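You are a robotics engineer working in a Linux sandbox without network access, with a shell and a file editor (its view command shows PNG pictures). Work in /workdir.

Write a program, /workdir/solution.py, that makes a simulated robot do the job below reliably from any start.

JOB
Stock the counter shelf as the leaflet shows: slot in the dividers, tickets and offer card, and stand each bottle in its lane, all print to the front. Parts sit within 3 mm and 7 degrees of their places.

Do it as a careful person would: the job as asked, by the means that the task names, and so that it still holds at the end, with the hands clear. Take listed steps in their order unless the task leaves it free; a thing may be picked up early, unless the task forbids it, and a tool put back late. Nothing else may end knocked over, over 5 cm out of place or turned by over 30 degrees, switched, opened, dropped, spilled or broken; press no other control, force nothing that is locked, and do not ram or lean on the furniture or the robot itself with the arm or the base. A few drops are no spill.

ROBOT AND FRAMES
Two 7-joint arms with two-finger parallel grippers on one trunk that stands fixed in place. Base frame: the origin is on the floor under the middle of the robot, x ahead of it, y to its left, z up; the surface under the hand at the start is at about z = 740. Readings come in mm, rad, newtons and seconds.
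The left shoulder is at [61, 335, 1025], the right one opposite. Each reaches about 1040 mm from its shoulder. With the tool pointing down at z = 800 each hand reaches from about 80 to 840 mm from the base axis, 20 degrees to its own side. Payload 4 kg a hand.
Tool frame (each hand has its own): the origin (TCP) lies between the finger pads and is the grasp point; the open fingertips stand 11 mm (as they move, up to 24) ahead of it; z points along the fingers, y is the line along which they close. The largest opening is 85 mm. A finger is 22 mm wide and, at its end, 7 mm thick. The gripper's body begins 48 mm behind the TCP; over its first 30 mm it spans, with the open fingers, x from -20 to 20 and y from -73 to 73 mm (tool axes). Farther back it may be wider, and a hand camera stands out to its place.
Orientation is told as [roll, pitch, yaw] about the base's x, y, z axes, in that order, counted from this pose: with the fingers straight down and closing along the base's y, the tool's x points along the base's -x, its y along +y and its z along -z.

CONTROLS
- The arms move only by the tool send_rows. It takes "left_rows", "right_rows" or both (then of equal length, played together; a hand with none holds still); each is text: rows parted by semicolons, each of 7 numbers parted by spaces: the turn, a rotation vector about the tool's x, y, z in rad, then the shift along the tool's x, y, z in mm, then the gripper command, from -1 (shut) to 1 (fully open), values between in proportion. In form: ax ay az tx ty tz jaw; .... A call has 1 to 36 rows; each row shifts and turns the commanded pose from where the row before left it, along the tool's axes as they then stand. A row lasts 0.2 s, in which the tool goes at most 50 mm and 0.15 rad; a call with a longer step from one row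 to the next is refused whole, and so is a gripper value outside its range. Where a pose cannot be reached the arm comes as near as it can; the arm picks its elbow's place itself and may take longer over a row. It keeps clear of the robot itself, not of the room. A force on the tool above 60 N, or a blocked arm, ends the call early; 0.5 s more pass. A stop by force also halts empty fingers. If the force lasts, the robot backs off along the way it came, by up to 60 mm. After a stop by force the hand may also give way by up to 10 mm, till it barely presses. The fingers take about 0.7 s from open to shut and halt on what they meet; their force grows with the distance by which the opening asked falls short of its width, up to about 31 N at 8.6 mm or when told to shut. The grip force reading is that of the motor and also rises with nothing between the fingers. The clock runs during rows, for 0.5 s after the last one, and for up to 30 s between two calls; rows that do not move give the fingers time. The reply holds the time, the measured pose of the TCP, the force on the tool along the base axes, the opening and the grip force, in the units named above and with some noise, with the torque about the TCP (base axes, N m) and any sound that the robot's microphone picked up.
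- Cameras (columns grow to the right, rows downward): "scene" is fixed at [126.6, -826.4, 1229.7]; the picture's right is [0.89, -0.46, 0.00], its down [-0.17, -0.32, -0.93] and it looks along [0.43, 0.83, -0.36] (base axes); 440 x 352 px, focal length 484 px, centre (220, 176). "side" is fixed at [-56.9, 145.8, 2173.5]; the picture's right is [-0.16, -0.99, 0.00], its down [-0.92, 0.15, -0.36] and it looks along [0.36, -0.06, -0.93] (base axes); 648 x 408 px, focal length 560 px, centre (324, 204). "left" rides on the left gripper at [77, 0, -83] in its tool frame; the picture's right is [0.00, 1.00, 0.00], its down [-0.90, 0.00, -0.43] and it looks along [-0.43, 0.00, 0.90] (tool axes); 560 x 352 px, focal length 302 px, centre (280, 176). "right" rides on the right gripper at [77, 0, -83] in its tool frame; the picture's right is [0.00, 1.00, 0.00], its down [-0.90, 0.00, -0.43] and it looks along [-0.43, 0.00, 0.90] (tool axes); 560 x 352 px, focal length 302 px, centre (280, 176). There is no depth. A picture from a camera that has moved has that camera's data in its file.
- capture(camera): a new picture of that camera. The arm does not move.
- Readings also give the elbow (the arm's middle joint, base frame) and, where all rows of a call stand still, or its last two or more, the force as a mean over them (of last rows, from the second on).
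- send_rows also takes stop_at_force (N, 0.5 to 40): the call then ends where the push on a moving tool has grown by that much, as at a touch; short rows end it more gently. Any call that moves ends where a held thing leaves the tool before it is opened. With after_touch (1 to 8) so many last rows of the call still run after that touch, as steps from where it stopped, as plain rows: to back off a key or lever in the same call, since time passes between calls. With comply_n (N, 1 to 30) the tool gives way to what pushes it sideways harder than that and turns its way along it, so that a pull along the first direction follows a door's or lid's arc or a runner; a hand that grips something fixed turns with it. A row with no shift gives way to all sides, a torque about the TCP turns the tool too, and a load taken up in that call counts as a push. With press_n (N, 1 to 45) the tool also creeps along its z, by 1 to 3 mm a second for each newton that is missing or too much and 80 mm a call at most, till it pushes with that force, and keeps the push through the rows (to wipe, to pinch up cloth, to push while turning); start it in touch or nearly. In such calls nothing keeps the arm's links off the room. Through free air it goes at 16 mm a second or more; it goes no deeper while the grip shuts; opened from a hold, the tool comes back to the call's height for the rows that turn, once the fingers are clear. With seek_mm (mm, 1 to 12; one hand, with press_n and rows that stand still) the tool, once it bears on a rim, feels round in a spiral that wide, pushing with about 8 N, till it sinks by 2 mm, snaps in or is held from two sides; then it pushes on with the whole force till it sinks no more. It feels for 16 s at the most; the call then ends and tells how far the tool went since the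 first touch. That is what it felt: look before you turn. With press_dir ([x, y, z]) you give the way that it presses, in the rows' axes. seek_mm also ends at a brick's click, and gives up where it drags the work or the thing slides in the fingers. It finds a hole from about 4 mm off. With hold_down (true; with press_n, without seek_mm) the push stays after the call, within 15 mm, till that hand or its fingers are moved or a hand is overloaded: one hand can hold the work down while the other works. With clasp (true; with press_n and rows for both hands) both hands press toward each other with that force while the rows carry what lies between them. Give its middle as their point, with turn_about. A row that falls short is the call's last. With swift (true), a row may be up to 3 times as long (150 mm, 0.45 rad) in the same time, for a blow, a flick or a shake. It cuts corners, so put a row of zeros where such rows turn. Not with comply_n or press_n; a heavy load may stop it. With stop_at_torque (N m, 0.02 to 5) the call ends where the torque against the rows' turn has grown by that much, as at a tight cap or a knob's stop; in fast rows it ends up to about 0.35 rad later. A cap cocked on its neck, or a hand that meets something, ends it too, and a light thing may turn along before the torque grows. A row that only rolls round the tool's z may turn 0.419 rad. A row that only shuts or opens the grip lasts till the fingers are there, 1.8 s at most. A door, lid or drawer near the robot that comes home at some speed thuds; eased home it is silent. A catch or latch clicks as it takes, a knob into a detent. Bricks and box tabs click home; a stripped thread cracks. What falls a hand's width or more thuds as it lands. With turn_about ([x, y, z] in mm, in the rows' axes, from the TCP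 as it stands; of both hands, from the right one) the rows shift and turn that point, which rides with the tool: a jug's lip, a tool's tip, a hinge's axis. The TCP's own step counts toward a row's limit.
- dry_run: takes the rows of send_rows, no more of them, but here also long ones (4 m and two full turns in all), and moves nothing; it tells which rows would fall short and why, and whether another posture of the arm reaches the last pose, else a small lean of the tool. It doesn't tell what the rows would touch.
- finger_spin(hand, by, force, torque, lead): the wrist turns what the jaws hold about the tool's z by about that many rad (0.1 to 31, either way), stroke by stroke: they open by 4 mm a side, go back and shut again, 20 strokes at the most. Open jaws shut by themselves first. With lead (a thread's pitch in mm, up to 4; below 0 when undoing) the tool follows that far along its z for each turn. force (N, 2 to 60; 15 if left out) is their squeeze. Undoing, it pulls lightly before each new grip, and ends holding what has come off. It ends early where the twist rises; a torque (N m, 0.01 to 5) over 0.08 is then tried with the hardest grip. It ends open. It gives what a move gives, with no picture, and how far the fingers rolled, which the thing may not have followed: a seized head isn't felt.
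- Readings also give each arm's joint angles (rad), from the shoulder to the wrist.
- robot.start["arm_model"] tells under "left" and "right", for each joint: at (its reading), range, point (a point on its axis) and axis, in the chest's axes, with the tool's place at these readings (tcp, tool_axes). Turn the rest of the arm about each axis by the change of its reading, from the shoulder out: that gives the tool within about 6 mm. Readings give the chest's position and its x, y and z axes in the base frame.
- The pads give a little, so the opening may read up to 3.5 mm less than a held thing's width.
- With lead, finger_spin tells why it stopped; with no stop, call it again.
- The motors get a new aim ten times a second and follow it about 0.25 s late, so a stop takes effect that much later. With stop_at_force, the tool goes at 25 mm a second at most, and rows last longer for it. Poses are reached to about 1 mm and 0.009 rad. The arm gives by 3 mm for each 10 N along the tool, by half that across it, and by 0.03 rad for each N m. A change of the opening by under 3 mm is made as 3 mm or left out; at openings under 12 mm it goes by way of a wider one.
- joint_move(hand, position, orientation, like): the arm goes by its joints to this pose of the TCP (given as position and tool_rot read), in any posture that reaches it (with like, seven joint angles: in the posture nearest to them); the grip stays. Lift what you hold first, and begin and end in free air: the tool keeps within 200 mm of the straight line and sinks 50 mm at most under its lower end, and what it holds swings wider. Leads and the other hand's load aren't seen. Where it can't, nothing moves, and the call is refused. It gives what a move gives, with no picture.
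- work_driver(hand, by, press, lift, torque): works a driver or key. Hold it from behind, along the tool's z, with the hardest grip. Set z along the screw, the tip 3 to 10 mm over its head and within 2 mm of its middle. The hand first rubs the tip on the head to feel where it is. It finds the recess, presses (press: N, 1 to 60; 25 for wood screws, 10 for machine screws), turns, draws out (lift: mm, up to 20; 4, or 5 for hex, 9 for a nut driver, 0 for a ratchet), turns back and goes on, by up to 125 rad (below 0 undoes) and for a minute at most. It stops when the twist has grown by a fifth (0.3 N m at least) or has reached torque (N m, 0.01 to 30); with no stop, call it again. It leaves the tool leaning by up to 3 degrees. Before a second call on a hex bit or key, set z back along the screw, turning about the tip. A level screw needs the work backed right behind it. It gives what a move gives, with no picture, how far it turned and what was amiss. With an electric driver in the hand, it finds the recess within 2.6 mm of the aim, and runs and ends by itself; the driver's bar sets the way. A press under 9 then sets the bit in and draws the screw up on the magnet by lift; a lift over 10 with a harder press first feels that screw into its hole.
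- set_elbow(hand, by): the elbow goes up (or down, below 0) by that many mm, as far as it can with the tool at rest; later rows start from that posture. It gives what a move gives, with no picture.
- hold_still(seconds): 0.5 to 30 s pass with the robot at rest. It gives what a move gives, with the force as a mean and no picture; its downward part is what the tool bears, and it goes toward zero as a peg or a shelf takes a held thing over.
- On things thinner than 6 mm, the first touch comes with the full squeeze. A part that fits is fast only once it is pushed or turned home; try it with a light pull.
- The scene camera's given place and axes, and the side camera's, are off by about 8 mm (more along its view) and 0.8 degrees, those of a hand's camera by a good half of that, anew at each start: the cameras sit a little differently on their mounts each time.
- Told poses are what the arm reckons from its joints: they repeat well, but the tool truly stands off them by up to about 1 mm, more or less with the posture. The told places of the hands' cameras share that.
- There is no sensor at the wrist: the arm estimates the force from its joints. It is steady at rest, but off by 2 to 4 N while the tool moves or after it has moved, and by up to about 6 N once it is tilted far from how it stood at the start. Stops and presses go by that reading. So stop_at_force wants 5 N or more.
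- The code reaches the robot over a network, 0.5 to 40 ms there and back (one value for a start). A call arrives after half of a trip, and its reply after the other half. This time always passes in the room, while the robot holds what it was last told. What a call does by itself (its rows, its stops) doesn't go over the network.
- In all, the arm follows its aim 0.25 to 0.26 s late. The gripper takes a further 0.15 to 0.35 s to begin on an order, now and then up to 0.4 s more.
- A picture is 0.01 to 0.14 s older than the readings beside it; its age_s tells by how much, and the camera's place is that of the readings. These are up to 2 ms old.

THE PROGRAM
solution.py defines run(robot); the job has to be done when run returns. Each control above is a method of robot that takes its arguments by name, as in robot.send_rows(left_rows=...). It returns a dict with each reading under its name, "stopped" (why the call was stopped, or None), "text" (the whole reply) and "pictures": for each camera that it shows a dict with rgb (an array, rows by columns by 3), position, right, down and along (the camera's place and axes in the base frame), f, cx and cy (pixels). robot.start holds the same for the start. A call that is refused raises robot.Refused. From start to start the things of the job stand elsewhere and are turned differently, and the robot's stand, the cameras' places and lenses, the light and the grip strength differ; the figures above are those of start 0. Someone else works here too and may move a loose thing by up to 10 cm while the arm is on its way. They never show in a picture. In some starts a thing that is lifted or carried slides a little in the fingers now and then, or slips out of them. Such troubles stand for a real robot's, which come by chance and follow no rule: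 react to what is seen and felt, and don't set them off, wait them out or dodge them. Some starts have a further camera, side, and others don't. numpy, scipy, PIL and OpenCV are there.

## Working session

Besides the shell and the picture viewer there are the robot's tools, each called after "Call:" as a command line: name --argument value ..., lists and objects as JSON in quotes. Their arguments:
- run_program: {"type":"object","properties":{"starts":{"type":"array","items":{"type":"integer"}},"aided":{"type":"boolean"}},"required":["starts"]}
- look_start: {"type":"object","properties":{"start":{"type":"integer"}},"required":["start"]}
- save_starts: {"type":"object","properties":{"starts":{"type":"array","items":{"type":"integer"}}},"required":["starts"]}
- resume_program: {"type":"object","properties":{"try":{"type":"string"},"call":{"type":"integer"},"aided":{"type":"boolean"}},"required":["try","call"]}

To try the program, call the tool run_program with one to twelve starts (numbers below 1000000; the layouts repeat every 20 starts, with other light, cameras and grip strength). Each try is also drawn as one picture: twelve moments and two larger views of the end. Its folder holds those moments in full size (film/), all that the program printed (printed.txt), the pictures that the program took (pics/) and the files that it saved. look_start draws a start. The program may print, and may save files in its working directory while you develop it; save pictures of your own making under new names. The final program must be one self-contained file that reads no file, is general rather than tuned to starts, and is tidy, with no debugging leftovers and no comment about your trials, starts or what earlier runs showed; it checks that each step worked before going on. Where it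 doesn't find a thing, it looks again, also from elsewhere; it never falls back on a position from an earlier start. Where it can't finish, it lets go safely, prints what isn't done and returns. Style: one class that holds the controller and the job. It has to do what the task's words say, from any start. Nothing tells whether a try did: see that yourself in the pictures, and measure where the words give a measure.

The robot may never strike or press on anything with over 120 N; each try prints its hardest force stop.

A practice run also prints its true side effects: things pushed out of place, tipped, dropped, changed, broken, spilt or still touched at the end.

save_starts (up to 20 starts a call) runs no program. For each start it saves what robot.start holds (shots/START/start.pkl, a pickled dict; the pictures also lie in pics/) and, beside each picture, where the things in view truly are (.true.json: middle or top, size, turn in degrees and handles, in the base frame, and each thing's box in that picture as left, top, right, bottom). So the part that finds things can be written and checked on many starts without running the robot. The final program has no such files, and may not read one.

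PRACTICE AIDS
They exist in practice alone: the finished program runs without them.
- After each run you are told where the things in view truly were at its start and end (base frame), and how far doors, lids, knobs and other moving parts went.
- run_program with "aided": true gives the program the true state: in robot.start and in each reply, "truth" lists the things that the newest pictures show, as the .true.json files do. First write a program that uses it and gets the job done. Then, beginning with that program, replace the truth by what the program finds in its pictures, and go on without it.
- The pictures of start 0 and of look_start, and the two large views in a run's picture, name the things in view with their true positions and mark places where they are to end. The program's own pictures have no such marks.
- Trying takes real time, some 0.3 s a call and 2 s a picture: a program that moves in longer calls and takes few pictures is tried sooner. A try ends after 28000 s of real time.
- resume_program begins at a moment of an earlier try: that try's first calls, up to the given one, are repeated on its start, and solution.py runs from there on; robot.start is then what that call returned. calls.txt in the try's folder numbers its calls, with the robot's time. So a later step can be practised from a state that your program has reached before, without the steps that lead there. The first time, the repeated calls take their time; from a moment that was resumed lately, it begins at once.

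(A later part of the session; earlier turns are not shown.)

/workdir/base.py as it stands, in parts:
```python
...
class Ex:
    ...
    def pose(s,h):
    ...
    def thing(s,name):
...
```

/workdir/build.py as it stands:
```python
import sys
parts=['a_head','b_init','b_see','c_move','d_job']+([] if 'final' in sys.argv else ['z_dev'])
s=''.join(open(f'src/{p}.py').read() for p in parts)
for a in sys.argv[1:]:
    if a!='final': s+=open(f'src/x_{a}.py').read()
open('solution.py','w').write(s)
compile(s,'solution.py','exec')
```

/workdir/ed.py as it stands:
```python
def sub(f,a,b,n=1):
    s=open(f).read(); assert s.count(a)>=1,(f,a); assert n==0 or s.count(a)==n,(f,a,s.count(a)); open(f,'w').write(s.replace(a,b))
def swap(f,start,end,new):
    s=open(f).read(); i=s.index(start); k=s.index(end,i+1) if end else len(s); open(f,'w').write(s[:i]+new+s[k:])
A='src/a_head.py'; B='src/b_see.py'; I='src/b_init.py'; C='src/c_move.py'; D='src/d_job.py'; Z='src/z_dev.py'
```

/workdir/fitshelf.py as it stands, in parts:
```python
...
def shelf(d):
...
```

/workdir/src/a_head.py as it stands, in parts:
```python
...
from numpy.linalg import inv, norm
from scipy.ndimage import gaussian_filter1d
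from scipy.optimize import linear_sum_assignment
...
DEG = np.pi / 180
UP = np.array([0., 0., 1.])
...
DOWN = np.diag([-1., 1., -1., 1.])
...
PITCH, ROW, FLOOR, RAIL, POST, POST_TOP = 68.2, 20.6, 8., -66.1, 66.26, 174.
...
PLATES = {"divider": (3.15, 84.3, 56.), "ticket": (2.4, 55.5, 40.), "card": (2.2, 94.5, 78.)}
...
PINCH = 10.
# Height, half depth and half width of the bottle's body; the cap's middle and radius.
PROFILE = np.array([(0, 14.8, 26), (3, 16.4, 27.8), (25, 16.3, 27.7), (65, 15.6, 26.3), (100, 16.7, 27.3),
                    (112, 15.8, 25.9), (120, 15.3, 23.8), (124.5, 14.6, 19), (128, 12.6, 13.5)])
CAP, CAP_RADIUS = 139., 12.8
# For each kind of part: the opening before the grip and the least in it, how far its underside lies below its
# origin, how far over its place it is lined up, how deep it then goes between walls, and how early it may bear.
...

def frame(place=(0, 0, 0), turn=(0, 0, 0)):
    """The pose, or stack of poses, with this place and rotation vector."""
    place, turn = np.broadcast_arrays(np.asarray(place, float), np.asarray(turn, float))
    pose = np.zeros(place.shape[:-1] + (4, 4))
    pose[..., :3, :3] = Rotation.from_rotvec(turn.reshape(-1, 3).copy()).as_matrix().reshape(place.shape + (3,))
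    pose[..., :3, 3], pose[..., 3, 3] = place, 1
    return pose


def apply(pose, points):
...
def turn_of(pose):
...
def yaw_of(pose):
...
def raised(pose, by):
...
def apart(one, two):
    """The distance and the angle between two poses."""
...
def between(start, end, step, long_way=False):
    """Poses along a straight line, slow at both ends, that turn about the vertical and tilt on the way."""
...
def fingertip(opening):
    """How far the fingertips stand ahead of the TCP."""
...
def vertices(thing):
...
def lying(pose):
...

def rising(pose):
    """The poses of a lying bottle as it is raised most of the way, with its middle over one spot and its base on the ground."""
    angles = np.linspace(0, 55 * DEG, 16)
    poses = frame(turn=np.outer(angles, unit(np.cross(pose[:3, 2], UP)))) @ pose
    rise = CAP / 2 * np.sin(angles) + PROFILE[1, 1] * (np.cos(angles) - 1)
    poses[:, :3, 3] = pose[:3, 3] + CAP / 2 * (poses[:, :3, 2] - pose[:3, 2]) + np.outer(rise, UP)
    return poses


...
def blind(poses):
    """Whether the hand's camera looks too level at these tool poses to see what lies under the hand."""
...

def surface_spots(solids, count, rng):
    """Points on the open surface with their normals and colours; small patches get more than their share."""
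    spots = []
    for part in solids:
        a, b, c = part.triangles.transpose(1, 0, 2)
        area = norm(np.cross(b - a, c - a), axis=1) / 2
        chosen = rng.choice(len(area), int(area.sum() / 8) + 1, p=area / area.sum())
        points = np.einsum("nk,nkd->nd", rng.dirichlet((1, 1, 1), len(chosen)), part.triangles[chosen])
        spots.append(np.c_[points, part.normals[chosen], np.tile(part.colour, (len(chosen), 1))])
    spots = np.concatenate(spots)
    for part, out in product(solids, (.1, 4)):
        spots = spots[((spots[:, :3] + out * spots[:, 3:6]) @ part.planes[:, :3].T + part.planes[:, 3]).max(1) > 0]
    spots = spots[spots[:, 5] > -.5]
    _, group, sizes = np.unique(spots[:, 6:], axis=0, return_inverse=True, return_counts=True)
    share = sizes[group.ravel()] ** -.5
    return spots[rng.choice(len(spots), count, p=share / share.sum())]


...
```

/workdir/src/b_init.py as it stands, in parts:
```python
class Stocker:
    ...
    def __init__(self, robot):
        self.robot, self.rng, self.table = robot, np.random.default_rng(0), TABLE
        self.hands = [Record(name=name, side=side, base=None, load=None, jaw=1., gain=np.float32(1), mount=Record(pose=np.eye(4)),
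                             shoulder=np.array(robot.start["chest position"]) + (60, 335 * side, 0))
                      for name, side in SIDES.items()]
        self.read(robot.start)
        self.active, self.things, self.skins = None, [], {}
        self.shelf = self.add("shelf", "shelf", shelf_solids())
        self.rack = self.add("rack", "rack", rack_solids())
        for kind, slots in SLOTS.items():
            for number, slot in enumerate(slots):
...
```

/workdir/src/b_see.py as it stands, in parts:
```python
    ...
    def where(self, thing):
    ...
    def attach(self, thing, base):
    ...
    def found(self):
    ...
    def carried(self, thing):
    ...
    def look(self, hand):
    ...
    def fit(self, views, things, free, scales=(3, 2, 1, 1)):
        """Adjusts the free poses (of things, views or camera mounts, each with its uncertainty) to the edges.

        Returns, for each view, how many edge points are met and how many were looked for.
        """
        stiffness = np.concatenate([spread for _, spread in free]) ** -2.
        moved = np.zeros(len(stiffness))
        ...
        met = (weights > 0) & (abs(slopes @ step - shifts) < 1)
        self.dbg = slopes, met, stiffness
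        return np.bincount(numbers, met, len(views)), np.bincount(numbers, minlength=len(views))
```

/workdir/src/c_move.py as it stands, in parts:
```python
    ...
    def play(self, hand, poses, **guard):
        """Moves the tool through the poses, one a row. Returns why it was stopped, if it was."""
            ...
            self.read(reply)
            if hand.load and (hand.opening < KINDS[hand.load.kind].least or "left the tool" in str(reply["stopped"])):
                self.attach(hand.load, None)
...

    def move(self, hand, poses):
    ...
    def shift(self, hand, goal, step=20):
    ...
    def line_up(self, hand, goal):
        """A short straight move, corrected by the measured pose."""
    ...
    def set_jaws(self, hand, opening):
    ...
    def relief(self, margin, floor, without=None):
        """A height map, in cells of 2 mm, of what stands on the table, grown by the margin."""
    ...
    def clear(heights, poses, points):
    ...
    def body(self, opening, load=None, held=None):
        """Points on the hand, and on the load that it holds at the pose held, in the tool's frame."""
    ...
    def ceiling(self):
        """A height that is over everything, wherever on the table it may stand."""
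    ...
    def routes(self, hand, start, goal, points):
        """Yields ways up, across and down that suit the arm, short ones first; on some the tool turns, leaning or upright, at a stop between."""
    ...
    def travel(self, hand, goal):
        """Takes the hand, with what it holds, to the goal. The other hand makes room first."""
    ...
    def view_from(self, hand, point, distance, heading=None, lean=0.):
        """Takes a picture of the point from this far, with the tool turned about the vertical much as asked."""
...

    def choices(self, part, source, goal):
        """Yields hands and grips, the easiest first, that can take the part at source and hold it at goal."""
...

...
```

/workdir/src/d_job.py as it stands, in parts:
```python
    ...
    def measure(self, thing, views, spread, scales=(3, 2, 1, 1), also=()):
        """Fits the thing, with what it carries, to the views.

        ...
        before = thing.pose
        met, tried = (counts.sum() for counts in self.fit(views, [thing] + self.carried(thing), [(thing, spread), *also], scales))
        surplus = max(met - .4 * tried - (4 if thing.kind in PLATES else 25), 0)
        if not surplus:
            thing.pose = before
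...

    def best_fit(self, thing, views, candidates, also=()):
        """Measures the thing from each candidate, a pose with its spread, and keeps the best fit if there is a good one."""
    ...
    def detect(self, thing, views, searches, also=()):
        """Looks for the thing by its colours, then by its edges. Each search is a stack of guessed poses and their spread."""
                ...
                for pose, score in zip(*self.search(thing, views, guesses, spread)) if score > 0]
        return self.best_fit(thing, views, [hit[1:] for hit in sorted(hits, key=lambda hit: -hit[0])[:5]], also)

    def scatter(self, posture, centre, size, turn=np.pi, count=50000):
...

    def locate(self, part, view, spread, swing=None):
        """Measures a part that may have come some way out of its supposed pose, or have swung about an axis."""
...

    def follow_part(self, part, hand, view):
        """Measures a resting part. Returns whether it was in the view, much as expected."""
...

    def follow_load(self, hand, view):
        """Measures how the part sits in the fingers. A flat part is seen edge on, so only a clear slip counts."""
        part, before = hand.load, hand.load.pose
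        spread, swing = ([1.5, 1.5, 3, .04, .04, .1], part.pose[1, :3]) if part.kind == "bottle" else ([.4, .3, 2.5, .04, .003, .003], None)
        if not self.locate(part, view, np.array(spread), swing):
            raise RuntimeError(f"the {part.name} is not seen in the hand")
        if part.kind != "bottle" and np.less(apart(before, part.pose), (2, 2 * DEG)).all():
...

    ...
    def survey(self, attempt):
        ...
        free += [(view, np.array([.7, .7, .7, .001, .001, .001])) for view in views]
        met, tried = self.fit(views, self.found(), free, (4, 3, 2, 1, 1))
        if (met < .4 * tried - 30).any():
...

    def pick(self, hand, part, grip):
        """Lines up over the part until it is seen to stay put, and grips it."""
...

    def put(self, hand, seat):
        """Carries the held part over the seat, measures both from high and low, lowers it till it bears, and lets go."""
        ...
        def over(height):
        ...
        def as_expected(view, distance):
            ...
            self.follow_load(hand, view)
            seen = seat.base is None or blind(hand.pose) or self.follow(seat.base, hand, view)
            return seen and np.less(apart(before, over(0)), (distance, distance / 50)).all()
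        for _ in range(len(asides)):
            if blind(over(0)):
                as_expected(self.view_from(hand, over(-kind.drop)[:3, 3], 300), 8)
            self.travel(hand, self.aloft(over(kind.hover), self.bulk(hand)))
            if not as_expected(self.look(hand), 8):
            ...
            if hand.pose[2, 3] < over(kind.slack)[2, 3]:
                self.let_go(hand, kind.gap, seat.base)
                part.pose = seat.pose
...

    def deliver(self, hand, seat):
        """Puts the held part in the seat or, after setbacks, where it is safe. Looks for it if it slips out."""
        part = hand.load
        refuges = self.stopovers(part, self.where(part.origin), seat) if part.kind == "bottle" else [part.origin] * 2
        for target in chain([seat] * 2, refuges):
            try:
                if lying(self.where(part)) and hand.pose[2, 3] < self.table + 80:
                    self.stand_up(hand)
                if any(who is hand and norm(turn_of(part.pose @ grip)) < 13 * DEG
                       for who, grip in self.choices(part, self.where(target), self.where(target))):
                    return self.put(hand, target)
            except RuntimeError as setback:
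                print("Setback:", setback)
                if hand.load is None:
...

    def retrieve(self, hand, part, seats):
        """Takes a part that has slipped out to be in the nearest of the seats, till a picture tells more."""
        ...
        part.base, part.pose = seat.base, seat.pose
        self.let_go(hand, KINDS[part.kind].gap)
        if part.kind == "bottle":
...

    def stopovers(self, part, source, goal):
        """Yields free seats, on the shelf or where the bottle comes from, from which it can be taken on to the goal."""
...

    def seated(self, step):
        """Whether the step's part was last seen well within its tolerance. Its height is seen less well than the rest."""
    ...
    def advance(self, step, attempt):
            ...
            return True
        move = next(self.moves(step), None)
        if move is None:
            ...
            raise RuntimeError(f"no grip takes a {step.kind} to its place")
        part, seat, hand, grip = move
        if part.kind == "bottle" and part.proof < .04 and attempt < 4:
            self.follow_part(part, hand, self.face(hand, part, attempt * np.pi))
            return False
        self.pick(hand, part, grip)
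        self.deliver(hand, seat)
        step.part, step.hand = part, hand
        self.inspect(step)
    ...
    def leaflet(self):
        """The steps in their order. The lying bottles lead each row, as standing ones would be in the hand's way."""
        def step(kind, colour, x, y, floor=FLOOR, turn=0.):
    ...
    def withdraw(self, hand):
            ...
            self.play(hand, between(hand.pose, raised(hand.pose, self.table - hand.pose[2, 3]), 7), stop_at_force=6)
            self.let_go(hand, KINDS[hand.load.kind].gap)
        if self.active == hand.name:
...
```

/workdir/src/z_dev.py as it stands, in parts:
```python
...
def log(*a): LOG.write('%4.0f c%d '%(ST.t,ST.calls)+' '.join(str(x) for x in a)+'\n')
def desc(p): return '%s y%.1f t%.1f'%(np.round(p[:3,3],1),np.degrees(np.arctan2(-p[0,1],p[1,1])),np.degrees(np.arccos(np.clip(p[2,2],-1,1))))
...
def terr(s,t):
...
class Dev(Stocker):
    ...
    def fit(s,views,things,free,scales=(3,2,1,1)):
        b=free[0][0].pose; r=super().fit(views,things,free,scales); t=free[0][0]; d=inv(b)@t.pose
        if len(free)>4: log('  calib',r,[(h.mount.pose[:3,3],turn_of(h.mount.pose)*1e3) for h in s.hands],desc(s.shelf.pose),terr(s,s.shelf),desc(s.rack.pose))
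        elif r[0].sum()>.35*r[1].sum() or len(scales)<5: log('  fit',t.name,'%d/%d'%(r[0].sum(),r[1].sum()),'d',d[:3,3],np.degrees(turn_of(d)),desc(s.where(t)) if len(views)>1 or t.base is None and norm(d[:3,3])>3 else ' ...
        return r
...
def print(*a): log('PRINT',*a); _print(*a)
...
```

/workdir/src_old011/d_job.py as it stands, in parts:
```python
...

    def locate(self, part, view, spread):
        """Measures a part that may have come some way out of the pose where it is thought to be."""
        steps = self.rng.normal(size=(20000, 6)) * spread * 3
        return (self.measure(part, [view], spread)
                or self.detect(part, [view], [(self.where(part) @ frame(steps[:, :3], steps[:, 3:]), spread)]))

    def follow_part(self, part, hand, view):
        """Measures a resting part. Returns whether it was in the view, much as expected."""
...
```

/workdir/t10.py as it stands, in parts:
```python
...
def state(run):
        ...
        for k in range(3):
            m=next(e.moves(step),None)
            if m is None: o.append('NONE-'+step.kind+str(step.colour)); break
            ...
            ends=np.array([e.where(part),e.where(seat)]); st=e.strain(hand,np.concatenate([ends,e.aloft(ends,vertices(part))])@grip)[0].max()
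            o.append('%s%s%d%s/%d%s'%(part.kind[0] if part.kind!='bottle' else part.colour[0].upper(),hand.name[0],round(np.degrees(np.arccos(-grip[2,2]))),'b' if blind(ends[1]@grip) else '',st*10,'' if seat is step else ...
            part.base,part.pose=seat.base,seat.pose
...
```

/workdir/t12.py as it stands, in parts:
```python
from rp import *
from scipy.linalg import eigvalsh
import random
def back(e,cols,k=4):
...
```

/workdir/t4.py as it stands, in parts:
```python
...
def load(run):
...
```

View /workdir/tmp/m.png

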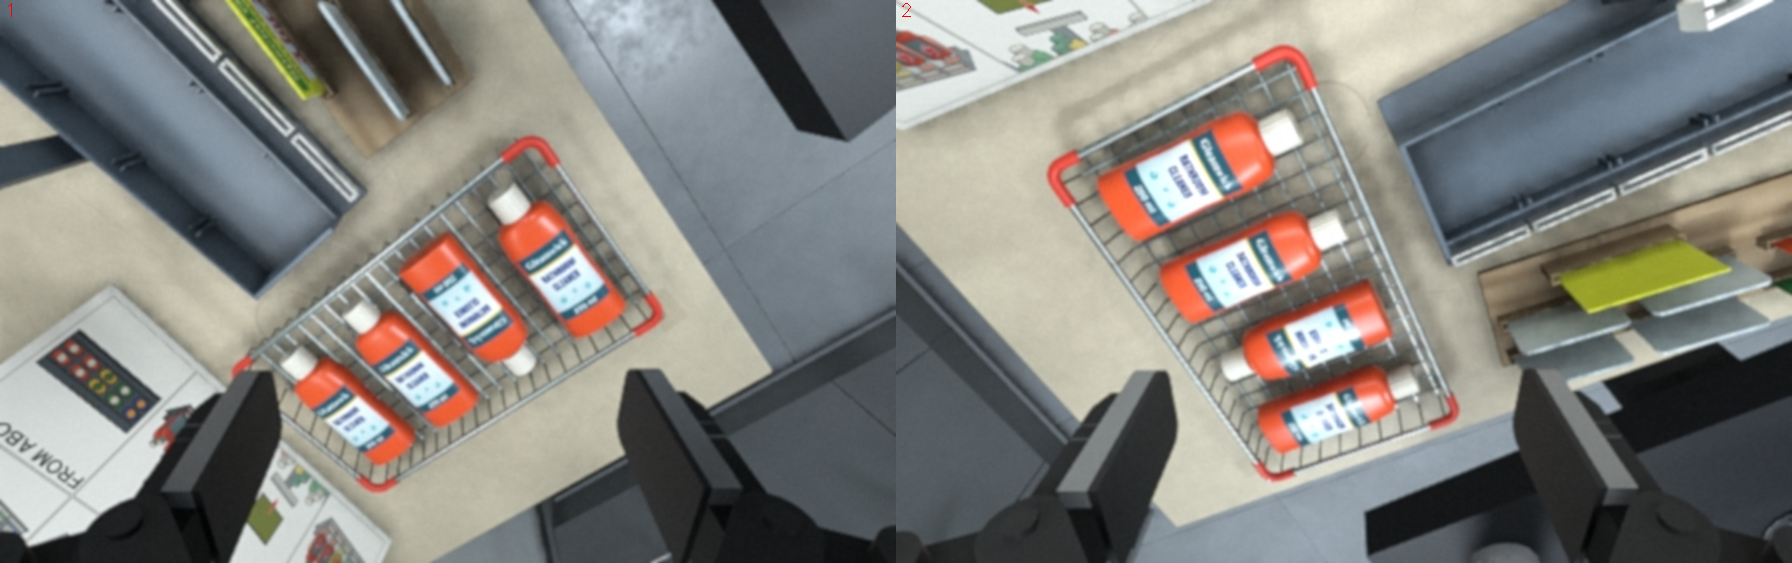

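```bash
cd /workdir && cp -r src src_old013 && python - <<'E'
from ed import *
# ---- head
sub(A,"from scipy.ndimage","from scipy.linalg import eigvalsh\nfrom scipy.ndimage")
swap(A,"# For each kind of part:","def frame(",'''# For each kind of part: how far its underside lies below its origin, how far over its place it is lined up,
# how deep it then goes between walls, and how early it may bear.
KINDS = {"divider": Record(drop=46, hover=54, depth=42, slack=6),
         "ticket": Record(drop=30, hover=48, depth=11, slack=4),
         "card": Record(drop=68, hover=36, depth=14, slack=6),
         "bottle": Record(drop=CAP, hover=68, depth=56, slack=9)}
# For each way to hold a part: the opening before the grip, the least one in it, and the tool's turns about the
# part's z and leans from it, in degrees. The hand's camera rides on top of a tool that leans forward.
HOLDS = {"edge": Record(gap=15, least=1, turns=(90, 270), leans=np.arange(-1, 4) * 11.25),
         "cap": Record(gap=40, least=20, turns=range(0, 360, 15), leans=np.arange(-1, 6) * 11.25),
         "waist": Record(gap=63, least=46, turns=(0, 180), leans=(70, 80, 90))}


''')
sub(A,"CAP, CAP_RADIUS = 139., 12.8","WAIST, CAP, CAP_RADIUS = 65., 139., 12.8")
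sub(A,"the cap's middle and radius.","the heights of its waist and cap, and the cap's radius.")
swap(A,"def rising(","def surface_spots(",'''def hold_for(part, pose):
    return HOLDS["edge" if part.kind in PLATES else "waist" if lying(pose) else "cap"]


def grips(hold):
    """Tool poses in a part's frame, and a cost for each."""
    turn, lean = np.array(list(product(hold.turns, hold.leans))).T * DEG
    level, costs = 8 * np.cos(lean) + 11 * abs(np.sin(lean)) - 9.5, lean ** 2 + .25 * np.sin(turn) ** 2
    if hold is HOLDS["waist"]:
        level, costs = np.full(len(lean), WAIST - CAP), np.cos(lean) ** 2
    return (frame(np.outer(level, UP), np.outer(turn, UP)) @ frame(turn=np.outer(lean, (0, 1, 0))) @ DOWN
            @ frame((8 - fingertip(hold.gap - 14)) * UP)), costs


''')
sub(I,"load=None, jaw=1.","load=None, hold=None, jaw=1.")
# ---- see
sub(B,'''        Returns, for each view, how many edge points are met and how many were looked for.
''','''        Returns, for each view, how many edge points are met and how many were looked for, and the share that is met
        of those edges that tell about the first free pose, in the direction where this share is least.
''')
sub(B,'''        self.dbg = slopes, met, stiffness
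        return np.bincount(numbers, met, len(views)), np.bincount(numbers, minlength=len(views))
''','''        own, known = slopes[:, :6], np.diag(4 * stiffness[:6])
        backing = eigvalsh(own.T * met @ own + known, own.T @ own + known)[0]
        return np.bincount(numbers, met, len(views)), np.bincount(numbers, minlength=len(views)), backing
''')
# ---- move
sub(C,"KINDS[hand.load.kind].least","hand.hold.least")
swap(C,"    def choices(",None,'''    def choices(self, part, source, goal, hold):
        """Yields grips, the easiest first, with which a hand can take the part at source and hold it at goal."""
        poses, costs = grips(hold)
        lifts = [raised(end, KINDS[part.kind].drop + (40 if lying(end) else self.ceiling() - end[2, 3])) for end in (source, goal)]
        stations = np.array([source, goal, *lifts])[:, None] @ poses
        ends = stations[:2]
        # The fingers close about level, and only a steep tool may reach in from behind, where the leaflet stands.
        fits = ((abs(ends[..., 2, 1]) < .13) & (ends[..., 2, 2] < .1) & ((ends[..., 2, 2] < -.8) | (ends[..., 0, 2] > -.2))).all(0)
        options = []
        for hand in self.hands:
            strain = self.strain(hand, stations.reshape(-1, 4, 4))[0].reshape(4, -1).max(0)
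            change = .1 * (self.active not in (None, hand.name))
            options += [Record(hand=hand, hold=hold, pose=poses[k], cost=costs[k] + strain[k] ** 3 + change)
                        for k in np.flatnonzero(fits & (strain < .92))]
        points = self.body(hold.gap)
        low, high = self.relief(2, 0, part), self.relief(8, 40, part)
        for grip in sorted(options, key=lambda grip: grip.cost):
            tools = np.array([source, goal]) @ grip.pose
            if self.clear(low, tools, points) and self.clear(high, tools, points[points[:, 2] < -40]):
                yield grip

    def plan(self, part, source, goal):
        """A grip with which the part can be carried from source to goal, or None."""
        for grip in islice(self.choices(part, source, goal, hold_for(part, source)), 8):
            points = self.body(grip.hold.gap, part, inv(grip.pose))
            if any(True for _ in self.routes(grip.hand, source @ grip.pose, goal @ grip.pose, points)):
                return grip
        return None
''')
# ---- job
swap(D,"        met, tried = (counts.sum()","        if not surplus:",'''        met, tried, backing = self.fit(views, [thing] + self.carried(thing), [(thing, spread), *also], scales)
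        surplus = max(met.sum() - .4 * tried.sum() - (4 if thing.kind in PLATES else 25), 0)
        surplus *= backing > (.2 if thing.kind in KINDS else .36)
''')
sub(D,'''        return self.best_fit(thing, views, [hit[1:] for hit in sorted(hits, key=lambda hit: -hit[0])[:5]], also)
''','''        candidates = [hit[1:] for hit in sorted(hits, key=lambda hit: -hit[0])[:5]]
        if thing.kind not in KINDS:  # colours tell little about where the shelf or the rack stands along its length
            candidates += [(pose @ frame((0, by, 0)), spread) for pose, spread in candidates[:1] for by in (-48, -32, -16, 16, 32, 48)]
        return self.best_fit(thing, views, candidates, also)
''')
swap(D,"    def locate(","    def follow_part(",'''    def locate(self, part, view, spread):
        """Measures a part that may have come some way out of its supposed pose."""
        steps = self.rng.normal(size=(20000, 6)) * spread * 3
        return (self.measure(part, [view], spread)
                or self.detect(part, [view], [(self.where(part) @ frame(steps[:, :3], steps[:, 3:]), spread)]))

''')
sub(D,'''        spread, swing = ([1.5, 1.5, 3, .04, .04, .1], part.pose[1, :3]) if part.kind == "bottle" else ([.4, .3, 2.5, .04, .003, .003], None)
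        if not self.locate(part, view, np.array(spread), swing):
''','''        if not self.locate(part, view, np.array([1.5, 1.5, 3, .04, .04, .1] if part.kind == "bottle" else [.4, .3, 2.5, .04, .003, .003])):
''')
sub(D,"met, tried = self.fit(views, self.found()","met, tried, _ = self.fit(views, self.found()")
swap(D,"    def pick(","    def put(",'''    def pick(self, part, grip):
        """Lines up over the part until it is seen to stay put, and grips it."""
        hand = grip.hand
        hand.hold = grip.hold
        self.set_jaws(hand, hand.hold.gap)
        for _ in range(4):
            target = self.where(part) @ grip.pose
            self.travel(hand, raised(target, 56))
            if not self.follow_part(part, hand, self.look(hand)):
                raise RuntimeError(f"the {part.name} is not as it was")
            if apart(target, self.where(part) @ grip.pose)[0] < 4:
                break
        target = self.where(part) @ grip.pose
        self.line_up(hand, raised(target, 28))
        if self.play(hand, between(hand.pose, target, 8), stop_at_force=9):
            self.shift(hand, raised(hand.pose, 40))
            raise RuntimeError(f"the fingers met something at the {part.name}")
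        self.line_up(hand, target)
        self.set_jaws(hand, 0)
        if not hand.hold.least < hand.opening < hand.hold.gap - 8:
            self.let_go(hand)
            raise RuntimeError(f"the fingers missed the {part.name}")
        part.origin = Record(base=part.base, pose=part.pose)
        hand.load, part.base, part.pose, part.placed = part, hand, inv(grip.pose), False

    def let_go(self, hand, base=None):
        if hand.load is not None:
            self.attach(hand.load, base)
            hand.load = None
        self.set_jaws(hand, hand.hold.gap)
        self.shift(hand, raised(hand.pose, 45))

''')
sub(D,"seat.base is None or blind(hand.pose) or self.follow","seat.base is None or self.follow")
sub(D,'''            if blind(over(0)):
                as_expected(self.view_from(hand, over(-kind.drop)[:3, 3], 300), 8)
''','''            if not any(grip.hand is hand and norm(turn_of(part.pose @ grip.pose)) < 17 * DEG
                       for grip in self.choices(part, self.where(seat), self.where(seat), hand.hold)):
                raise RuntimeError(f"the grip on the {part.name} does not suit its place")
''')
sub(D,"self.let_go(hand, kind.gap, seat.base)","self.let_go(hand, seat.base)")
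swap(D,"    def deliver(","    def retrieve(",'''    def deliver(self, hand, seat):
        """Puts the held part in the seat or, after setbacks, back where it was. Looks for it if it slips out."""
        part = hand.load
        for target in (seat, seat, part.origin, part.origin):
            try:
                return self.put(hand, target)
            except RuntimeError as setback:
                print("Setback:", setback)
                if hand.load is None:
                    return self.retrieve(hand, part, (part.origin, target))
        raise RuntimeError(f"the {part.name} cannot be put down")

''')
sub(D,"self.let_go(hand, KINDS[part.kind].gap)","self.let_go(hand)")
sub(D,"self.let_go(hand, KINDS[hand.load.kind].gap)","self.let_go(hand)")
swap(D,"    def stopovers(","    def seated(",'''    def stopovers(self, part, goal):
        """Yields free seats where the bottle can be stood on its way to the goal: its own spot, or one on the shelf."""
        source, heights = self.where(part), self.relief(2, 0, part)
        corners = apply(source, vertices(part))
        seats = [Record(base=None, pose=frame((*corners[:, :2].mean(0), corners[:, 2].min() + CAP), k * 20 * DEG * UP)) for k in range(18)]
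        if not lying(source):
            seats += [Record(base=self.shelf, pose=frame((x, lane * PITCH, FLOOR + CAP))) for x, lane in product((ROW, -ROW), range(-2, 3))]
        for seat in seats:
            if self.clear(heights, raised(self.where(seat), 60 if seat.base else 3), vertices(part)):
                onward = self.plan(part, self.where(seat), goal)
                grip = onward and self.plan(part, source, self.where(seat))
                if grip:
                    yield Record(part=part, seat=seat, grip=grip, cost=grip.cost + onward.cost / 2)

    def next_move(self, step):
        """A part for the step, where to put it and by which grip, or None. A lying bottle is stood up first."""
        goal = self.where(step)
        parts = [part for part in self.found() if (part.kind, part.colour) == (step.kind, step.colour) and not part.placed]
        for part in sorted(parts, key=lambda part: (lying(self.where(part)), apart(self.where(part), goal)[0])):
            grip = not lying(self.where(part)) and self.plan(part, self.where(part), goal)
            if grip:
                return Record(part=part, seat=step, grip=grip)
            moves = list(self.stopovers(part, goal)) if part.kind == "bottle" else []
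            if moves:
                return min(moves, key=lambda move: move.cost)
        return None

''')
sub(D,"move = next(self.moves(step), None)","move = self.next_move(step)")
sub(D,"        part, seat, hand, grip = move\n","        part, hand = move.part, move.grip.hand\n")
sub(D,'''        self.pick(hand, part, grip)
        self.deliver(hand, seat)
''','''        self.pick(part, move.grip)
        self.deliver(hand, move.seat)
''')
# ---- dev
sub(Z,"'%d/%d'%(r[0].sum(),r[1].sum()),'d'","'%d/%d b%.2f'%(r[0].sum(),r[1].sum(),r[2]),'d'")
sub(Z,"log('  calib',r,","log('  calib',np.round(100*r[0]/(r[1]+1)),")
swap(Z,"    def pick(","    def follow_load(",'''    def pick(s,part,grip):
        hand=grip.hand; log('PICK',part.name,part.colour,hand.name,'%.2f'%part.proof,desc(s.where(part)),'grip',desc(grip.pose@DOWN)); super().pick(part,grip); log('  held w',hand.opening,terr(s,part))
    def let_go(s,hand,base=None):
        p=hand.load
        if p: log('  release',desc(inv(s.where(base))@s.where(p) if base else s.where(p)),'F',ST.reply[hand.name+'_ft_force'],terr(s,p))
        super().let_go(hand,base)
''')
swap('t10.py',"            m=next(e.moves","            ends=","""            m=e.next_move(step)
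            if m is None: o.append('NONE-'+step.kind+str(step.colour)); break
            part,seat,hand,grip=m.part,m.seat,m.grip.hand,m.grip.pose; e.active=hand.name
""")
sub('t10.py',"'b' if blind(ends[1]@grip) else ''","'' if seat is step else '@%d'%np.degrees(yaw_of(e.where(seat)))")
E
python build.py reds; export OMP_NUM_THREADS=1 OPENBLAS_NUM_THREADS=1; (python t10.py 009_start2{0..4} > tmp/a.txt & python t10.py 009_start2{5..9} > tmp/b.txt; wait); cat tmp/a.txt tmp/b.txt
```

```text
20 3s dr0/4 dr0/6 dl0/7 dl0/7 tr11/4 tr11/6 tr11/7 tl11/6 tl0/6 Rl80@-80/6>> Rl11/3 Rl70@-100/6>> Rl11/3 Br11/3 Gr11/3 Yr11/6 Rl80@-100/8>> Rl11/3 Rl80@-100/7>> Rl11/4 Br11/4 NONE-bottlegreen Yr23/6 cl11/3 proof [0.01 0.03 0.08]
21 2s dl11/2 dl11/6 dl11/6 dl23/4 tl11/1 tl0/3 tl11/2 tl11/4 tr0/1 Rl80@-59/6>> Rl34/6 Rl80@-80/6>> Rl34/5 Bl34/3 Gr34/3 Yr23/6 Rl80@-100/7>> Rl34/4 Rl80@-80/7>> Rl23/4 Br45/5 Gr34/3 Yr22/3 cr34/7 proof [0.02 0.03 0.04]
22 2s dl0/3 dl11/5 dl11/5 dl11/7 tl11/1 tl0/1 tl11/1 tl11/3 tr0/2 Rl80@-80/5>> Rl34/6 Rl70@-100/6>> Rl23/5 Br34/4 Gr34/3 Yr23/6 Rr70@100/8>> Rr34/5 Rl80@-100/7>> Rl23/4 Br23/6 NONE-bottlegreen Yr22/2 cl23/6 proof [0.02 0.03 0.06]
23 3s dl0/2 dr11/6 dr11/6 dr11/7 tr0/4 tr11/2 tr0/2 tr0/3 tr11/1 Rl80@-100/6>> Rl34/6 Rl80@-100/7>> Rl23/4 Br22/3 Gr23/2 Yr11/3 Rl80@-100/8>> Rl34/5 NONE-bottlered Br11/5 Gr11/3 Yr11/2 cr11/5 proof [0.03 0.05 0.05]
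24 2s dl0/2 dl11/5 dr11/3 dr0/5 tl0/1 tl0/0 tl0/1 tl0/2 tl0/4 Rl80@-100/7>> Rl23/4 Rl70@-100/6>> Rl11/5 Bl23/5 Gr22/4 Yr23/4 Rl80@-80/6>> Rl23/5 Rl80@-100/8>> Rl11/3 Br23/7 Gr23/4 Yr11/4 cl11/5 proof [0.04 0.06 0.1 ]
25 2s dl11/3 dr11/3 dr11/4 dr11/4 tr0/5 tr0/4 tr0/3 tr11/0 tr11/1 Rl70@-100/5>> Rl34/7 Rl80@-100/6>> Rl34/5 Br22/4 Gr23/3 Yr11/3 Rl70@-100/8>> Rl34/4 Rl80@-100/7>> Rl23/5 Br11/6 Gr11/4 Yr11/2 cr11/4 proof [0.   0.04 0.06]
26 3s dl11/4 dl11/5 dl11/6 dr11/6 tl11/4 tl0/2 tl11/4 tl11/4 tr0/3 Rl80@-80/6>> Rl34/5 Rl80@-80/6>> Rl23/7 Br34/6 Gr34/6 Yr34/8 Rl80@-100/8>> Rl23/6 Rl80@-100/7>> Rl23/5 Br23/8 NONE-bottlegreen Yr34@80/3>> Yr34/6 cl34/7 proof [0.   0.01 0.03]
27 3s dl0/2 dl11/5 dr11/4 dr0/6 tl0/2 tl0/0 tl0/2 tl0/2 tl11/3 Rl70@-100/6>> Rl23/5 Rl80@-80/6>> Rl23/4 Bl34/3 Gr34/3 Yr11/7 Rl80@-100/8>> Rl23/4 Rl80@-100/7>> Rl11/4 Br23/6 Gr22/4 Yr11/5 cl11/5 proof [0.   0.03 0.08]
28 2s dl0/3 dl11/5 dr11/4 dr0/6 tl11/1 tl0/0 tl0/3 tl11/3 tr11/0 Rl80@-80/6>> Rl34/5 Rl80@-100/6>> Rl23/4 Br23/6 Gr23/4 Yr23/2 Rl80@-100/8>> Rl23/5 Rl80@-100/7>> Rl23/4 Br22/4 Gr23/2 Yr11/3 cr11/6 proof [0.04 0.05 0.06]
29 3s dl11/4 dl11/7 dl11/6 dl23/5 tl11/3 tl11/3 tl11/4 tr11/2 tr0/2 Rl80@-80/5>> Rl34/6 Rl70@59/7>> Rl34/4 Bl34/4 Gr34/5 Yr34/7 Rl80@-100/7>> Rl34/5 Rl80@-80/7>> Rl23/5 Br45/7 NONE-bottlegreen Yr34/5 cr34/7 proof [0.01 0.02 0.03]
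```

```bash
cd /workdir && cat > t13.py <<'E'
from t10 import *
for run in sys.argv[1:]:
    e=state(run); print(run,desc(e.shelf.pose))
    st=[s for s in e.leaflet() if s.colour=='red' and s.kind=='bottle']
    for b in e.found():
        if b.colour=='red' and b.kind=='bottle':
            P,c=grips(HOLDS['waist']); T=b.pose@P; T=T[T[:,2,2]<0]
            s=[np.round(np.maximum(e.strain(h,T)[0],e.strain(h,frame(180*UP)@T)[0]),2) for h in e.hands]
            m=list(e.stopovers(b,e.where(st[-1])))
            print('  ',desc(b.pose),s[0],s[1],len(m),'%.2f'%min([x.cost for x in m]+[9]))
E
python t13.py 009_start23 009_start20 009_start26 009_start29
```

```text
009_start23 [520.  -34.1 740.4] y12.9 t0.1
   [558.5 214.1 761.7] y-86.5 t89.9 [0.05 0.   0.  ] [1.1  1.34 1.57] 4 0.45
   [314.5 199.4 760.9] y-86.4 t90.0 [0.35 0.69 0.94] [0.78 0.85 0.87] 0 9.00
   [387.5 331.5 760.7] y93.5 t90.1 [0.82 0.79 0.61] [1.42 1.19 0.93] 1 0.86
   [477.2 209.2 761.3] y-86.6 t90.0 [0.   0.   0.24] [0.78 1.03 1.28] 4 0.64
009_start20 [576.8  26.9 740.1] y175.1 t0.1
   [344.6 279.4 760.5] y-81.7 t90.2 [0.4  0.61 0.74] [0.71 0.99 1.26] 1 0.81
   [586.7 314.2 760.9] y-81.7 t90.0 [0.11 0.08 0.07] [1.63 1.86 2.09] 3 0.41
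   [506.2 302.6 761.1] y-81.7 t90.0 [0.   0.   0.17] [1.3  1.54 1.79] 2 0.51
   [406.5 417.  760.7] y98.5 t90.2 [0.57 0.63 0.48] [1.9  1.66 1.42] 2 0.62
009_start26 [631.   41.4 740.3] y2.6 t0.1
   [668.7 302.4 761.1] y-83.7 t90.0 [0.55 0.53 0.51] [1.9  2.11 2.33] 4 0.49
   [425.6 276.1 760.6] y-83.6 t90.0 [0.   0.19 0.46] [0.92 1.18 1.44] 5 0.70
   [588.2 293.6 761.2] y-83.5 t89.9 [0.12 0.09 0.07] [1.54 1.77 2.01] 4 0.51
   [492.2 411.5 760.7] y96.3 t90.2 [0.22 0.27 0.32] [2.09 1.86 1.63] 3 0.53
009_start29 [646.9  18.4 740. ] y-6.9 t0.1
   [471.4 288.4 761.6] y-93.4 t90.0 [0.   0.09 0.23] [1.1  1.38 1.67] 3 0.59
   [634.7 278.5 761.1] y-93.5 t90.1 [0.35 0.36 0.39] [1.64 1.89 2.15] 5 0.44
   [715.6 273.6 760.9] y-93.8 t90.0 [0.79 0.8  0.83] [1.95 2.19 2.43] 4 0.78
   [560.2 410.8 761.2] y86.5 t90.1 [0.   0.   0.15] [2.3  2.06 1.8 ] 4 0.58
```

```bash
cd /workdir && python - <<'E'
from ed import *
sub(A,"leans=(70, 80, 90)","leans=(-45, 70, 80, 90)")
sub(A,"np.cos(lean) ** 2\n","np.cos(lean) ** 2 / 2\n")
E
cat > t13.py <<'E'
from t10 import *
for run in sys.argv[1:]:
    e=state(run); print(run,desc(e.shelf.pose))
    st=[s for s in e.leaflet() if s.colour=='red' and s.kind=='bottle']
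    for s in e.leaflet()[:9]:
        p=[t for t in e.found() if (t.kind,t.colour)==(s.kind,s.colour) and not t.placed]
        if p: p[0].base,p[0].pose,p[0].placed=s.base,s.pose,True
    for b in e.found():
        if b.colour=='red' and b.kind=='bottle':
            m=sorted(e.stopovers(b,e.where(st[-1])),key=lambda m:m.cost)
            print('  ',desc(b.pose),len(m),' '.join('%s%d@%d:%.2f'%(x.grip.hand.name[0],round(np.degrees(np.arccos(-x.grip.pose[2,2]))),np.degrees(yaw_of(x.seat.pose)),x.cost) for x in m[:6]))
E
python t13.py 009_start2{0,2,3,4,6,9}
```

```text
009_start20 [576.8  26.9 740.1] y175.1 t0.1
   [344.6 279.4 760.5] y-81.7 t90.2 4 l70@-100:0.77 r45@59:0.79 r45@100:0.79 r45@40:0.81
   [586.7 314.2 760.9] y-81.7 t90.0 10 l70@-80:0.40 l70@-59:0.68 l45@100:0.68 l45@-100:0.68 l45@80:0.68 l45@59:0.70
   [506.2 302.6 761.1] y-81.7 t90.0 9 l70@-100:0.45 l70@-80:0.57 r45@19:0.78 r45@40:0.78 r45@100:0.85 r45@80:0.86
   [406.5 417.  760.7] y98.5 t90.2 6 l70@-100:0.60 l45@100:0.76 l45@59:0.76 l45@80:0.76 l45@-80:0.76 l45@-59:0.78
009_start22 [596.3  26.7 740.2] y5.2 t0.0
   [387.2 282.9 761. ] y-86.1 t89.9 7 l70@-100:0.73 r70@100:0.79 r70@40:0.84 l70@-80:0.92 r45@59:0.94 r45@19:1.02
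   [631.5 299.8 760.8] y-86.0 t90.1 9 l80@-80:0.41 l80@80:0.53 l45@40:0.61 l45@59:0.61 l45@-40:0.61 l45@19:0.63
   [550.4 294.2 760.6] y-86.0 t90.2 9 l70@-100:0.50 l70@-80:0.53 l45@40:0.83 l45@59:0.83 l45@80:0.83 l45@100:0.83
   [459.1 415.6 760.1] y94.2 t90.5 7 l80@-100:0.55 l45@59:0.67 l45@80:0.67 l45@-80:0.67 l45@-59:0.67 l45@100:0.67
009_start23 [520.  -34.1 740.4] y12.9 t0.1
   [558.5 214.1 761.7] y-86.5 t89.9 10 l80@-100:0.44 r45@19:0.59 l70@-80:0.63 r45@40:0.68 r45@80:0.69 r45@100:0.78
   [314.5 199.4 760.9] y-86.4 t90.0 3 r45@59:1.11 r45@100:1.12 r45@40:1.13
   [387.5 331.5 760.7] y93.5 t90.1 5 l70@-100:0.81 l45@-80:1.03 l45@80:1.04 l45@59:1.04 l45@100:1.08
   [477.2 209.2 761.3] y-86.6 t90.0 9 r45@40:0.53 r45@19:0.54 r45@100:0.54 l70@-100:0.61 r45@0:0.64 l70@-80:0.88
009_start24 [528.1  38.  740.2] y-4.1 t0.1
   [631.6 274.5 762.2] y-96.1 t89.8 9 l80@-80:0.36 l45@19:0.52 l45@40:0.52 l45@-40:0.53 l45@-59:0.55 l45@59:0.55
   [388.6 301.  761.2] y-96.1 t90.0 4 l70@-100:0.62 l70@-80:0.78 r70@40:0.87 r70@100:0.87
   [551.1 283.2 761.9] y-96.0 t90.0 4 l70@-100:0.38 l70@-80:0.44 l70@80:0.70 l70@-59:0.82
   [466.1 257.8 761.2] y-95.8 t90.1 9 l80@-100:0.50 l70@-80:0.69 r45@0:0.94 r45@19:0.94 r45@40:0.94 r45@100:0.94
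009_start26 [631.   41.4 740.3] y2.6 t0.1
   [668.7 302.4 761.1] y-83.7 t90.0 9 l70@80:0.47 l70@-80:0.47 l70@-59:0.56 l45@19:0.65 l45@40:0.65 l45@59:0.65
   [425.6 276.1 760.6] y-83.6 t90.0 7 r45@40:0.59 r45@100:0.59 r45@19:0.62 l70@-100:0.68 l70@-80:0.88 r45@0:1.10
   [588.2 293.6 761.2] y-83.5 t89.9 9 l70@-80:0.48 l70@-100:0.67 l70@80:0.71 l45@19:0.74 l45@40:0.74 l45@59:0.74
   [492.2 411.5 760.7] y96.3 t90.2 8 l80@-100:0.52 l45@40:0.64 l45@59:0.64 l45@80:0.64 l45@100:0.64 l45@-80:0.64
009_start29 [646.9  18.4 740. ] y-6.9 t0.1
   [471.4 288.4 761.6] y-93.4 t90.0 9 l80@-100:0.57 l70@-80:0.73 r45@40:0.78 r45@100:0.78 r45@19:0.80 l45@59:1.13
   [634.7 278.5 761.1] y-93.5 t90.1 9 l80@-80:0.42 l70@80:0.53 l45@19:0.62 l45@40:0.62 l45@59:0.62 l45@-40:0.62
   [715.6 273.6 760.9] y-93.8 t90.0 7 l70@59:0.73 l80@-59:0.76 l70@40:0.77 l80@-80:0.89 l45@19:0.90 l45@-40:0.92
   [560.2 410.8 761.2] y86.5 t90.1 9 l70@-80:0.54 l70@-100:0.54 l45@40:0.57 l45@59:0.57 l45@80:0.57 l45@100:0.57
```

```bash
cd /workdir && python build.py && cat >> NOTES* <<'E'
## context 5
- lying bottles: waist grip -> stand up in own spot -> cap grip. fit() returns "backing" (least met share over directions): true >=.44, lengthwise false fits <=.35
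E
```

```text
(no output)
```

Call:
run_program --starts '[23,20,29]' --aided true

```text
start 23: the program ran to its end; ended at 244 s after 120 calls; force stops 0; side effects: none; picture: runs/014_start23/film.png
truly, at the start (base frame, mm): counter shelf middle [519.0, -35.0, 827.0], turned -77.0 degrees; shelf divider middle [303.0, 84.0, 776.0], turned -86.0 degrees; shelf divider middle [341.0, 87.0, 776.0], turned -86.0 degrees; shelf divider middle [310.0, -18.0, 776.0], turned -86.0 degrees; shelf divider middle [348.0, -15.0, 776.0], turned -86.0 degrees; shelf ticket middle [361.0, -196.0, 768.0], turned -86.0 degrees; shelf ticket middle [317.0, -119.0, 768.0], turned -86.0 degrees; shelf ticket middle [396.0, -154.0, 768.0], turned -86.0 degrees; shelf ticket middle [323.0, -199.0, 768.0], turned -86.0 degrees; shelf ticket middle [355.0, -117.0, 768.0], turned -86.0 degrees; special offer card middle [382.0, 39.0, 787.0], turned -86.0 degrees; small toilet gel bottle middle [386.0, -336.0, 819.0], turned -68.0 degrees; small toilet gel bottle middle [475.0, -428.0, 819.0], turned 112.0 degrees; small floor cleaner bottle middle [396.0, -450.0, 819.0], turned 86.0 degrees; small floor cleaner bottle middle [556.0, -329.0, 819.0], turned -123.0 degrees; small dish liquid bottle middle [455.0, -310.0, 819.0], turned -140.0 degrees
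truly, at the end (base frame, mm): counter shelf middle [519.0, -35.0, 827.0], turned -77.0 degrees; shelf divider middle [303.0, 84.0, 776.0], turned -86.0 degrees; shelf divider middle [497.0, 65.0, 776.0], turned 13.0 degrees; shelf divider middle [310.0, -17.0, 776.0], turned -86.0 degrees; shelf divider middle [347.0, -4.0, 783.0], turned -86.0 degrees; shelf ticket middle [361.0, -196.0, 768.0], turned -86.0 degrees; shelf ticket middle [317.0, -119.0, 768.0], turned -86.0 degrees; shelf ticket middle [396.0, -154.0, 768.0], turned -86.0 degrees; shelf ticket middle [323.0, -199.0, 768.0], turned -86.0 degrees; shelf ticket middle [355.0, -116.0, 768.0], turned -86.0 degrees; special offer card middle [382.0, 39.0, 787.0], turned -86.0 degrees; small toilet gel bottle middle [386.0, -336.0, 819.0], turned -68.0 degrees; small toilet gel bottle middle [475.0, -428.0, 819.0], turned 112.0 degrees; small floor cleaner bottle middle [396.0, -450.0, 819.0], turned 86.0 degrees; small floor cleaner bottle middle [556.0, -329.0, 819.0], turned -123.0 degrees; small dish liquid bottle middle [455.0, -310.0, 819.0], turned -140.0 degrees
Setback: the divider 3 is not seen in the hand
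Setback: the divider 3 is not seen in the hand
Setback: the divider 3 is not seen in the hand
Setback: the divider 3 is not seen in the hand
Stopped, as the divider 3 cannot be put down. Not done: divider, divider, divider, blue ticket, green ticket, yellow ticket, red ticket, red ticket, red bottle, red bottle, blue bottle, green bottle, yellow bottle, red bottle, red bottle, blue bottle, green bottle, yellow bottle, card.

start 20: the program ran to its end; ended at 568 s after 314 calls; force stops 0; side effects: none; picture: runs/014_start20/film.png
truly, at the start (base frame, mm): counter shelf middle [577.0, 26.0, 827.0], turned 85.0 degrees; shelf divider middle [340.0, 150.0, 776.0], turned -84.0 degrees; shelf divider middle [377.0, 155.0, 776.0], turned -84.0 degrees; shelf divider middle [351.0, 49.0, 776.0], turned -84.0 degrees; shelf divider middle [388.0, 53.0, 776.0], turned -84.0 degrees; shelf ticket middle [408.0, -128.0, 768.0], turned -84.0 degrees; shelf ticket middle [362.0, -52.0, 768.0], turned -84.0 degrees; shelf ticket middle [441.0, -84.0, 768.0], turned -84.0 degrees; shelf ticket middle [370.0, -132.0, 768.0], turned -84.0 degrees; shelf ticket middle [399.0, -48.0, 768.0], turned -84.0 degrees; special offer card middle [421.0, 108.0, 787.0], turned -84.0 degrees; small toilet gel bottle middle [452.0, -243.0, 819.0], turned -64.0 degrees; small toilet gel bottle middle [547.0, -329.0, 819.0], turned 116.0 degrees; small floor cleaner bottle middle [463.0, -338.0, 819.0], turned -9.0 degrees; small floor cleaner bottle middle [621.0, -224.0, 819.0], turned -119.0 degrees; small dish liquid bottle middle [546.0, -216.0, 819.0], turned -130.0 degrees
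truly, at the end (base frame, mm): counter shelf middle [577.0, 26.0, 827.0], turned 85.0 degrees; shelf divider middle [585.0, 128.0, 776.0], turned 175.0 degrees; shelf divider middle [580.0, 60.0, 776.0], turned 175.0 degrees; shelf divider middle [573.0, -8.0, 776.0], turned 175.0 degrees; shelf divider middle [568.0, -76.0, 776.0], turned 175.0 degrees; shelf ticket middle [629.0, -115.0, 768.0], turned 85.0 degrees; shelf ticket middle [637.0, -48.0, 768.0], turned 85.0 degrees; shelf ticket middle [441.0, -84.0, 768.0], turned -84.0 degrees; shelf ticket middle [369.0, -132.0, 768.0], turned -84.0 degrees; shelf ticket middle [398.0, -48.0, 768.0], turned -84.0 degrees; special offer card middle [420.0, 108.0, 787.0], turned -84.0 degrees; small toilet gel bottle middle [452.0, -243.0, 819.0], turned -64.0 degrees; small toilet gel bottle middle [547.0, -329.0, 819.0], turned 116.0 degrees; small floor cleaner bottle middle [463.0, -338.0, 819.0], turned -9.0 degrees; small floor cleaner bottle middle [621.0, -224.0, 819.0], turned -119.0 degrees; small dish liquid bottle middle [546.0, -216.0, 819.0], turned -130.0 degrees
Setback: the divider 2 does not go into its place
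Setback: the ticket 0 is not seen in the hand
Setback: the ticket 0 is not seen in the hand
Setback: the ticket 0 is not seen in the hand
Setback: the ticket 0 is not seen in the hand
Setback: the ticket 0 is not seen in the hand
Stopped, as the ticket 0 cannot be put down. Not done: green ticket, yellow ticket, red ticket, red ticket, red bottle, red bottle, blue bottle, green bottle, yellow bottle, red bottle, red bottle, blue bottle, green bottle, yellow bottle, card.

start 29: the program ran to its end; ended at 316 s after 149 calls; force stops 0; side effects: none; picture: runs/014_start29/film.png
truly, at the start (base frame, mm): counter shelf middle [647.0, 17.0, 827.0], turned -97.0 degrees; shelf divider middle [457.0, 176.0, 776.0], turned -95.0 degrees; shelf divider middle [495.0, 173.0, 776.0], turned -95.0 degrees; shelf divider middle [447.0, 75.0, 776.0], turned -95.0 degrees; shelf divider middle [485.0, 71.0, 776.0], turned -95.0 degrees; shelf ticket middle [468.0, -110.0, 768.0], turned -95.0 degrees; shelf ticket middle [438.0, -27.0, 768.0], turned -95.0 degrees; shelf ticket middle [509.0, -74.0, 768.0], turned -95.0 degrees; shelf ticket middle [430.0, -106.0, 768.0], turned -95.0 degrees; shelf ticket middle [475.0, -30.0, 768.0], turned -95.0 degrees; special offer card middle [528.0, 118.0, 787.0], turned -95.0 degrees; small toilet gel bottle middle [512.0, -249.0, 819.0], turned -74.0 degrees; small toilet gel bottle middle [592.0, -333.0, 819.0], turned 6.0 degrees; small floor cleaner bottle middle [506.0, -345.0, 819.0], turned -19.0 degrees; small floor cleaner bottle middle [682.0, -260.0, 819.0], turned -129.0 degrees; small dish liquid bottle middle [597.0, -255.0, 819.0], turned 36.0 degrees
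truly, at the end (base frame, mm): counter shelf middle [647.0, 17.0, 827.0], turned -97.0 degrees; shelf divider middle [456.0, 176.0, 776.0], turned -95.0 degrees; shelf divider middle [659.0, 119.0, 776.0], turned -7.0 degrees; shelf divider middle [447.0, 75.0, 776.0], turned -95.0 degrees; shelf divider middle [485.0, 72.0, 780.0], turned -95.0 degrees; shelf ticket middle [468.0, -110.0, 768.0], turned -95.0 degrees; shelf ticket middle [437.0, -27.0, 768.0], turned -95.0 degrees; shelf ticket middle [509.0, -74.0, 768.0], turned -95.0 degrees; shelf ticket middle [430.0, -107.0, 768.0], turned -95.0 degrees; shelf ticket middle [475.0, -30.0, 768.0], turned -95.0 degrees; special offer card middle [527.0, 118.0, 787.0], turned -95.0 degrees; small toilet gel bottle middle [512.0, -249.0, 819.0], turned -74.0 degrees; small toilet gel bottle middle [592.0, -333.0, 819.0], turned 6.0 degrees; small floor cleaner bottle middle [506.0, -345.0, 819.0], turned -19.0 degrees; small floor cleaner bottle middle [682.0, -260.0, 819.0], turned -129.0 degrees; small dish liquid bottle middle [597.0, -255.0, 819.0], turned 36.0 degrees
Setback: the divider 3 is not seen in the hand
Setback: the divider 3 is not seen in the hand
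Setback: the divider 3 is not seen in the hand
Setback: the divider 3 is not seen in the hand
Setback: the divider 3 is not seen in the hand
Setback: the divider 3 is not seen in the hand
Setback: the divider 3 is not seen in the hand
Stopped, as the divider 3 cannot be put down. Not done: divider, divider, divider, blue ticket, green ticket, yellow ticket, red ticket, red ticket, red bottle, red bottle, blue bottle, green bottle, yellow bottle, red bottle, red bottle, blue bottle, green bottle, yellow bottle, card.
```

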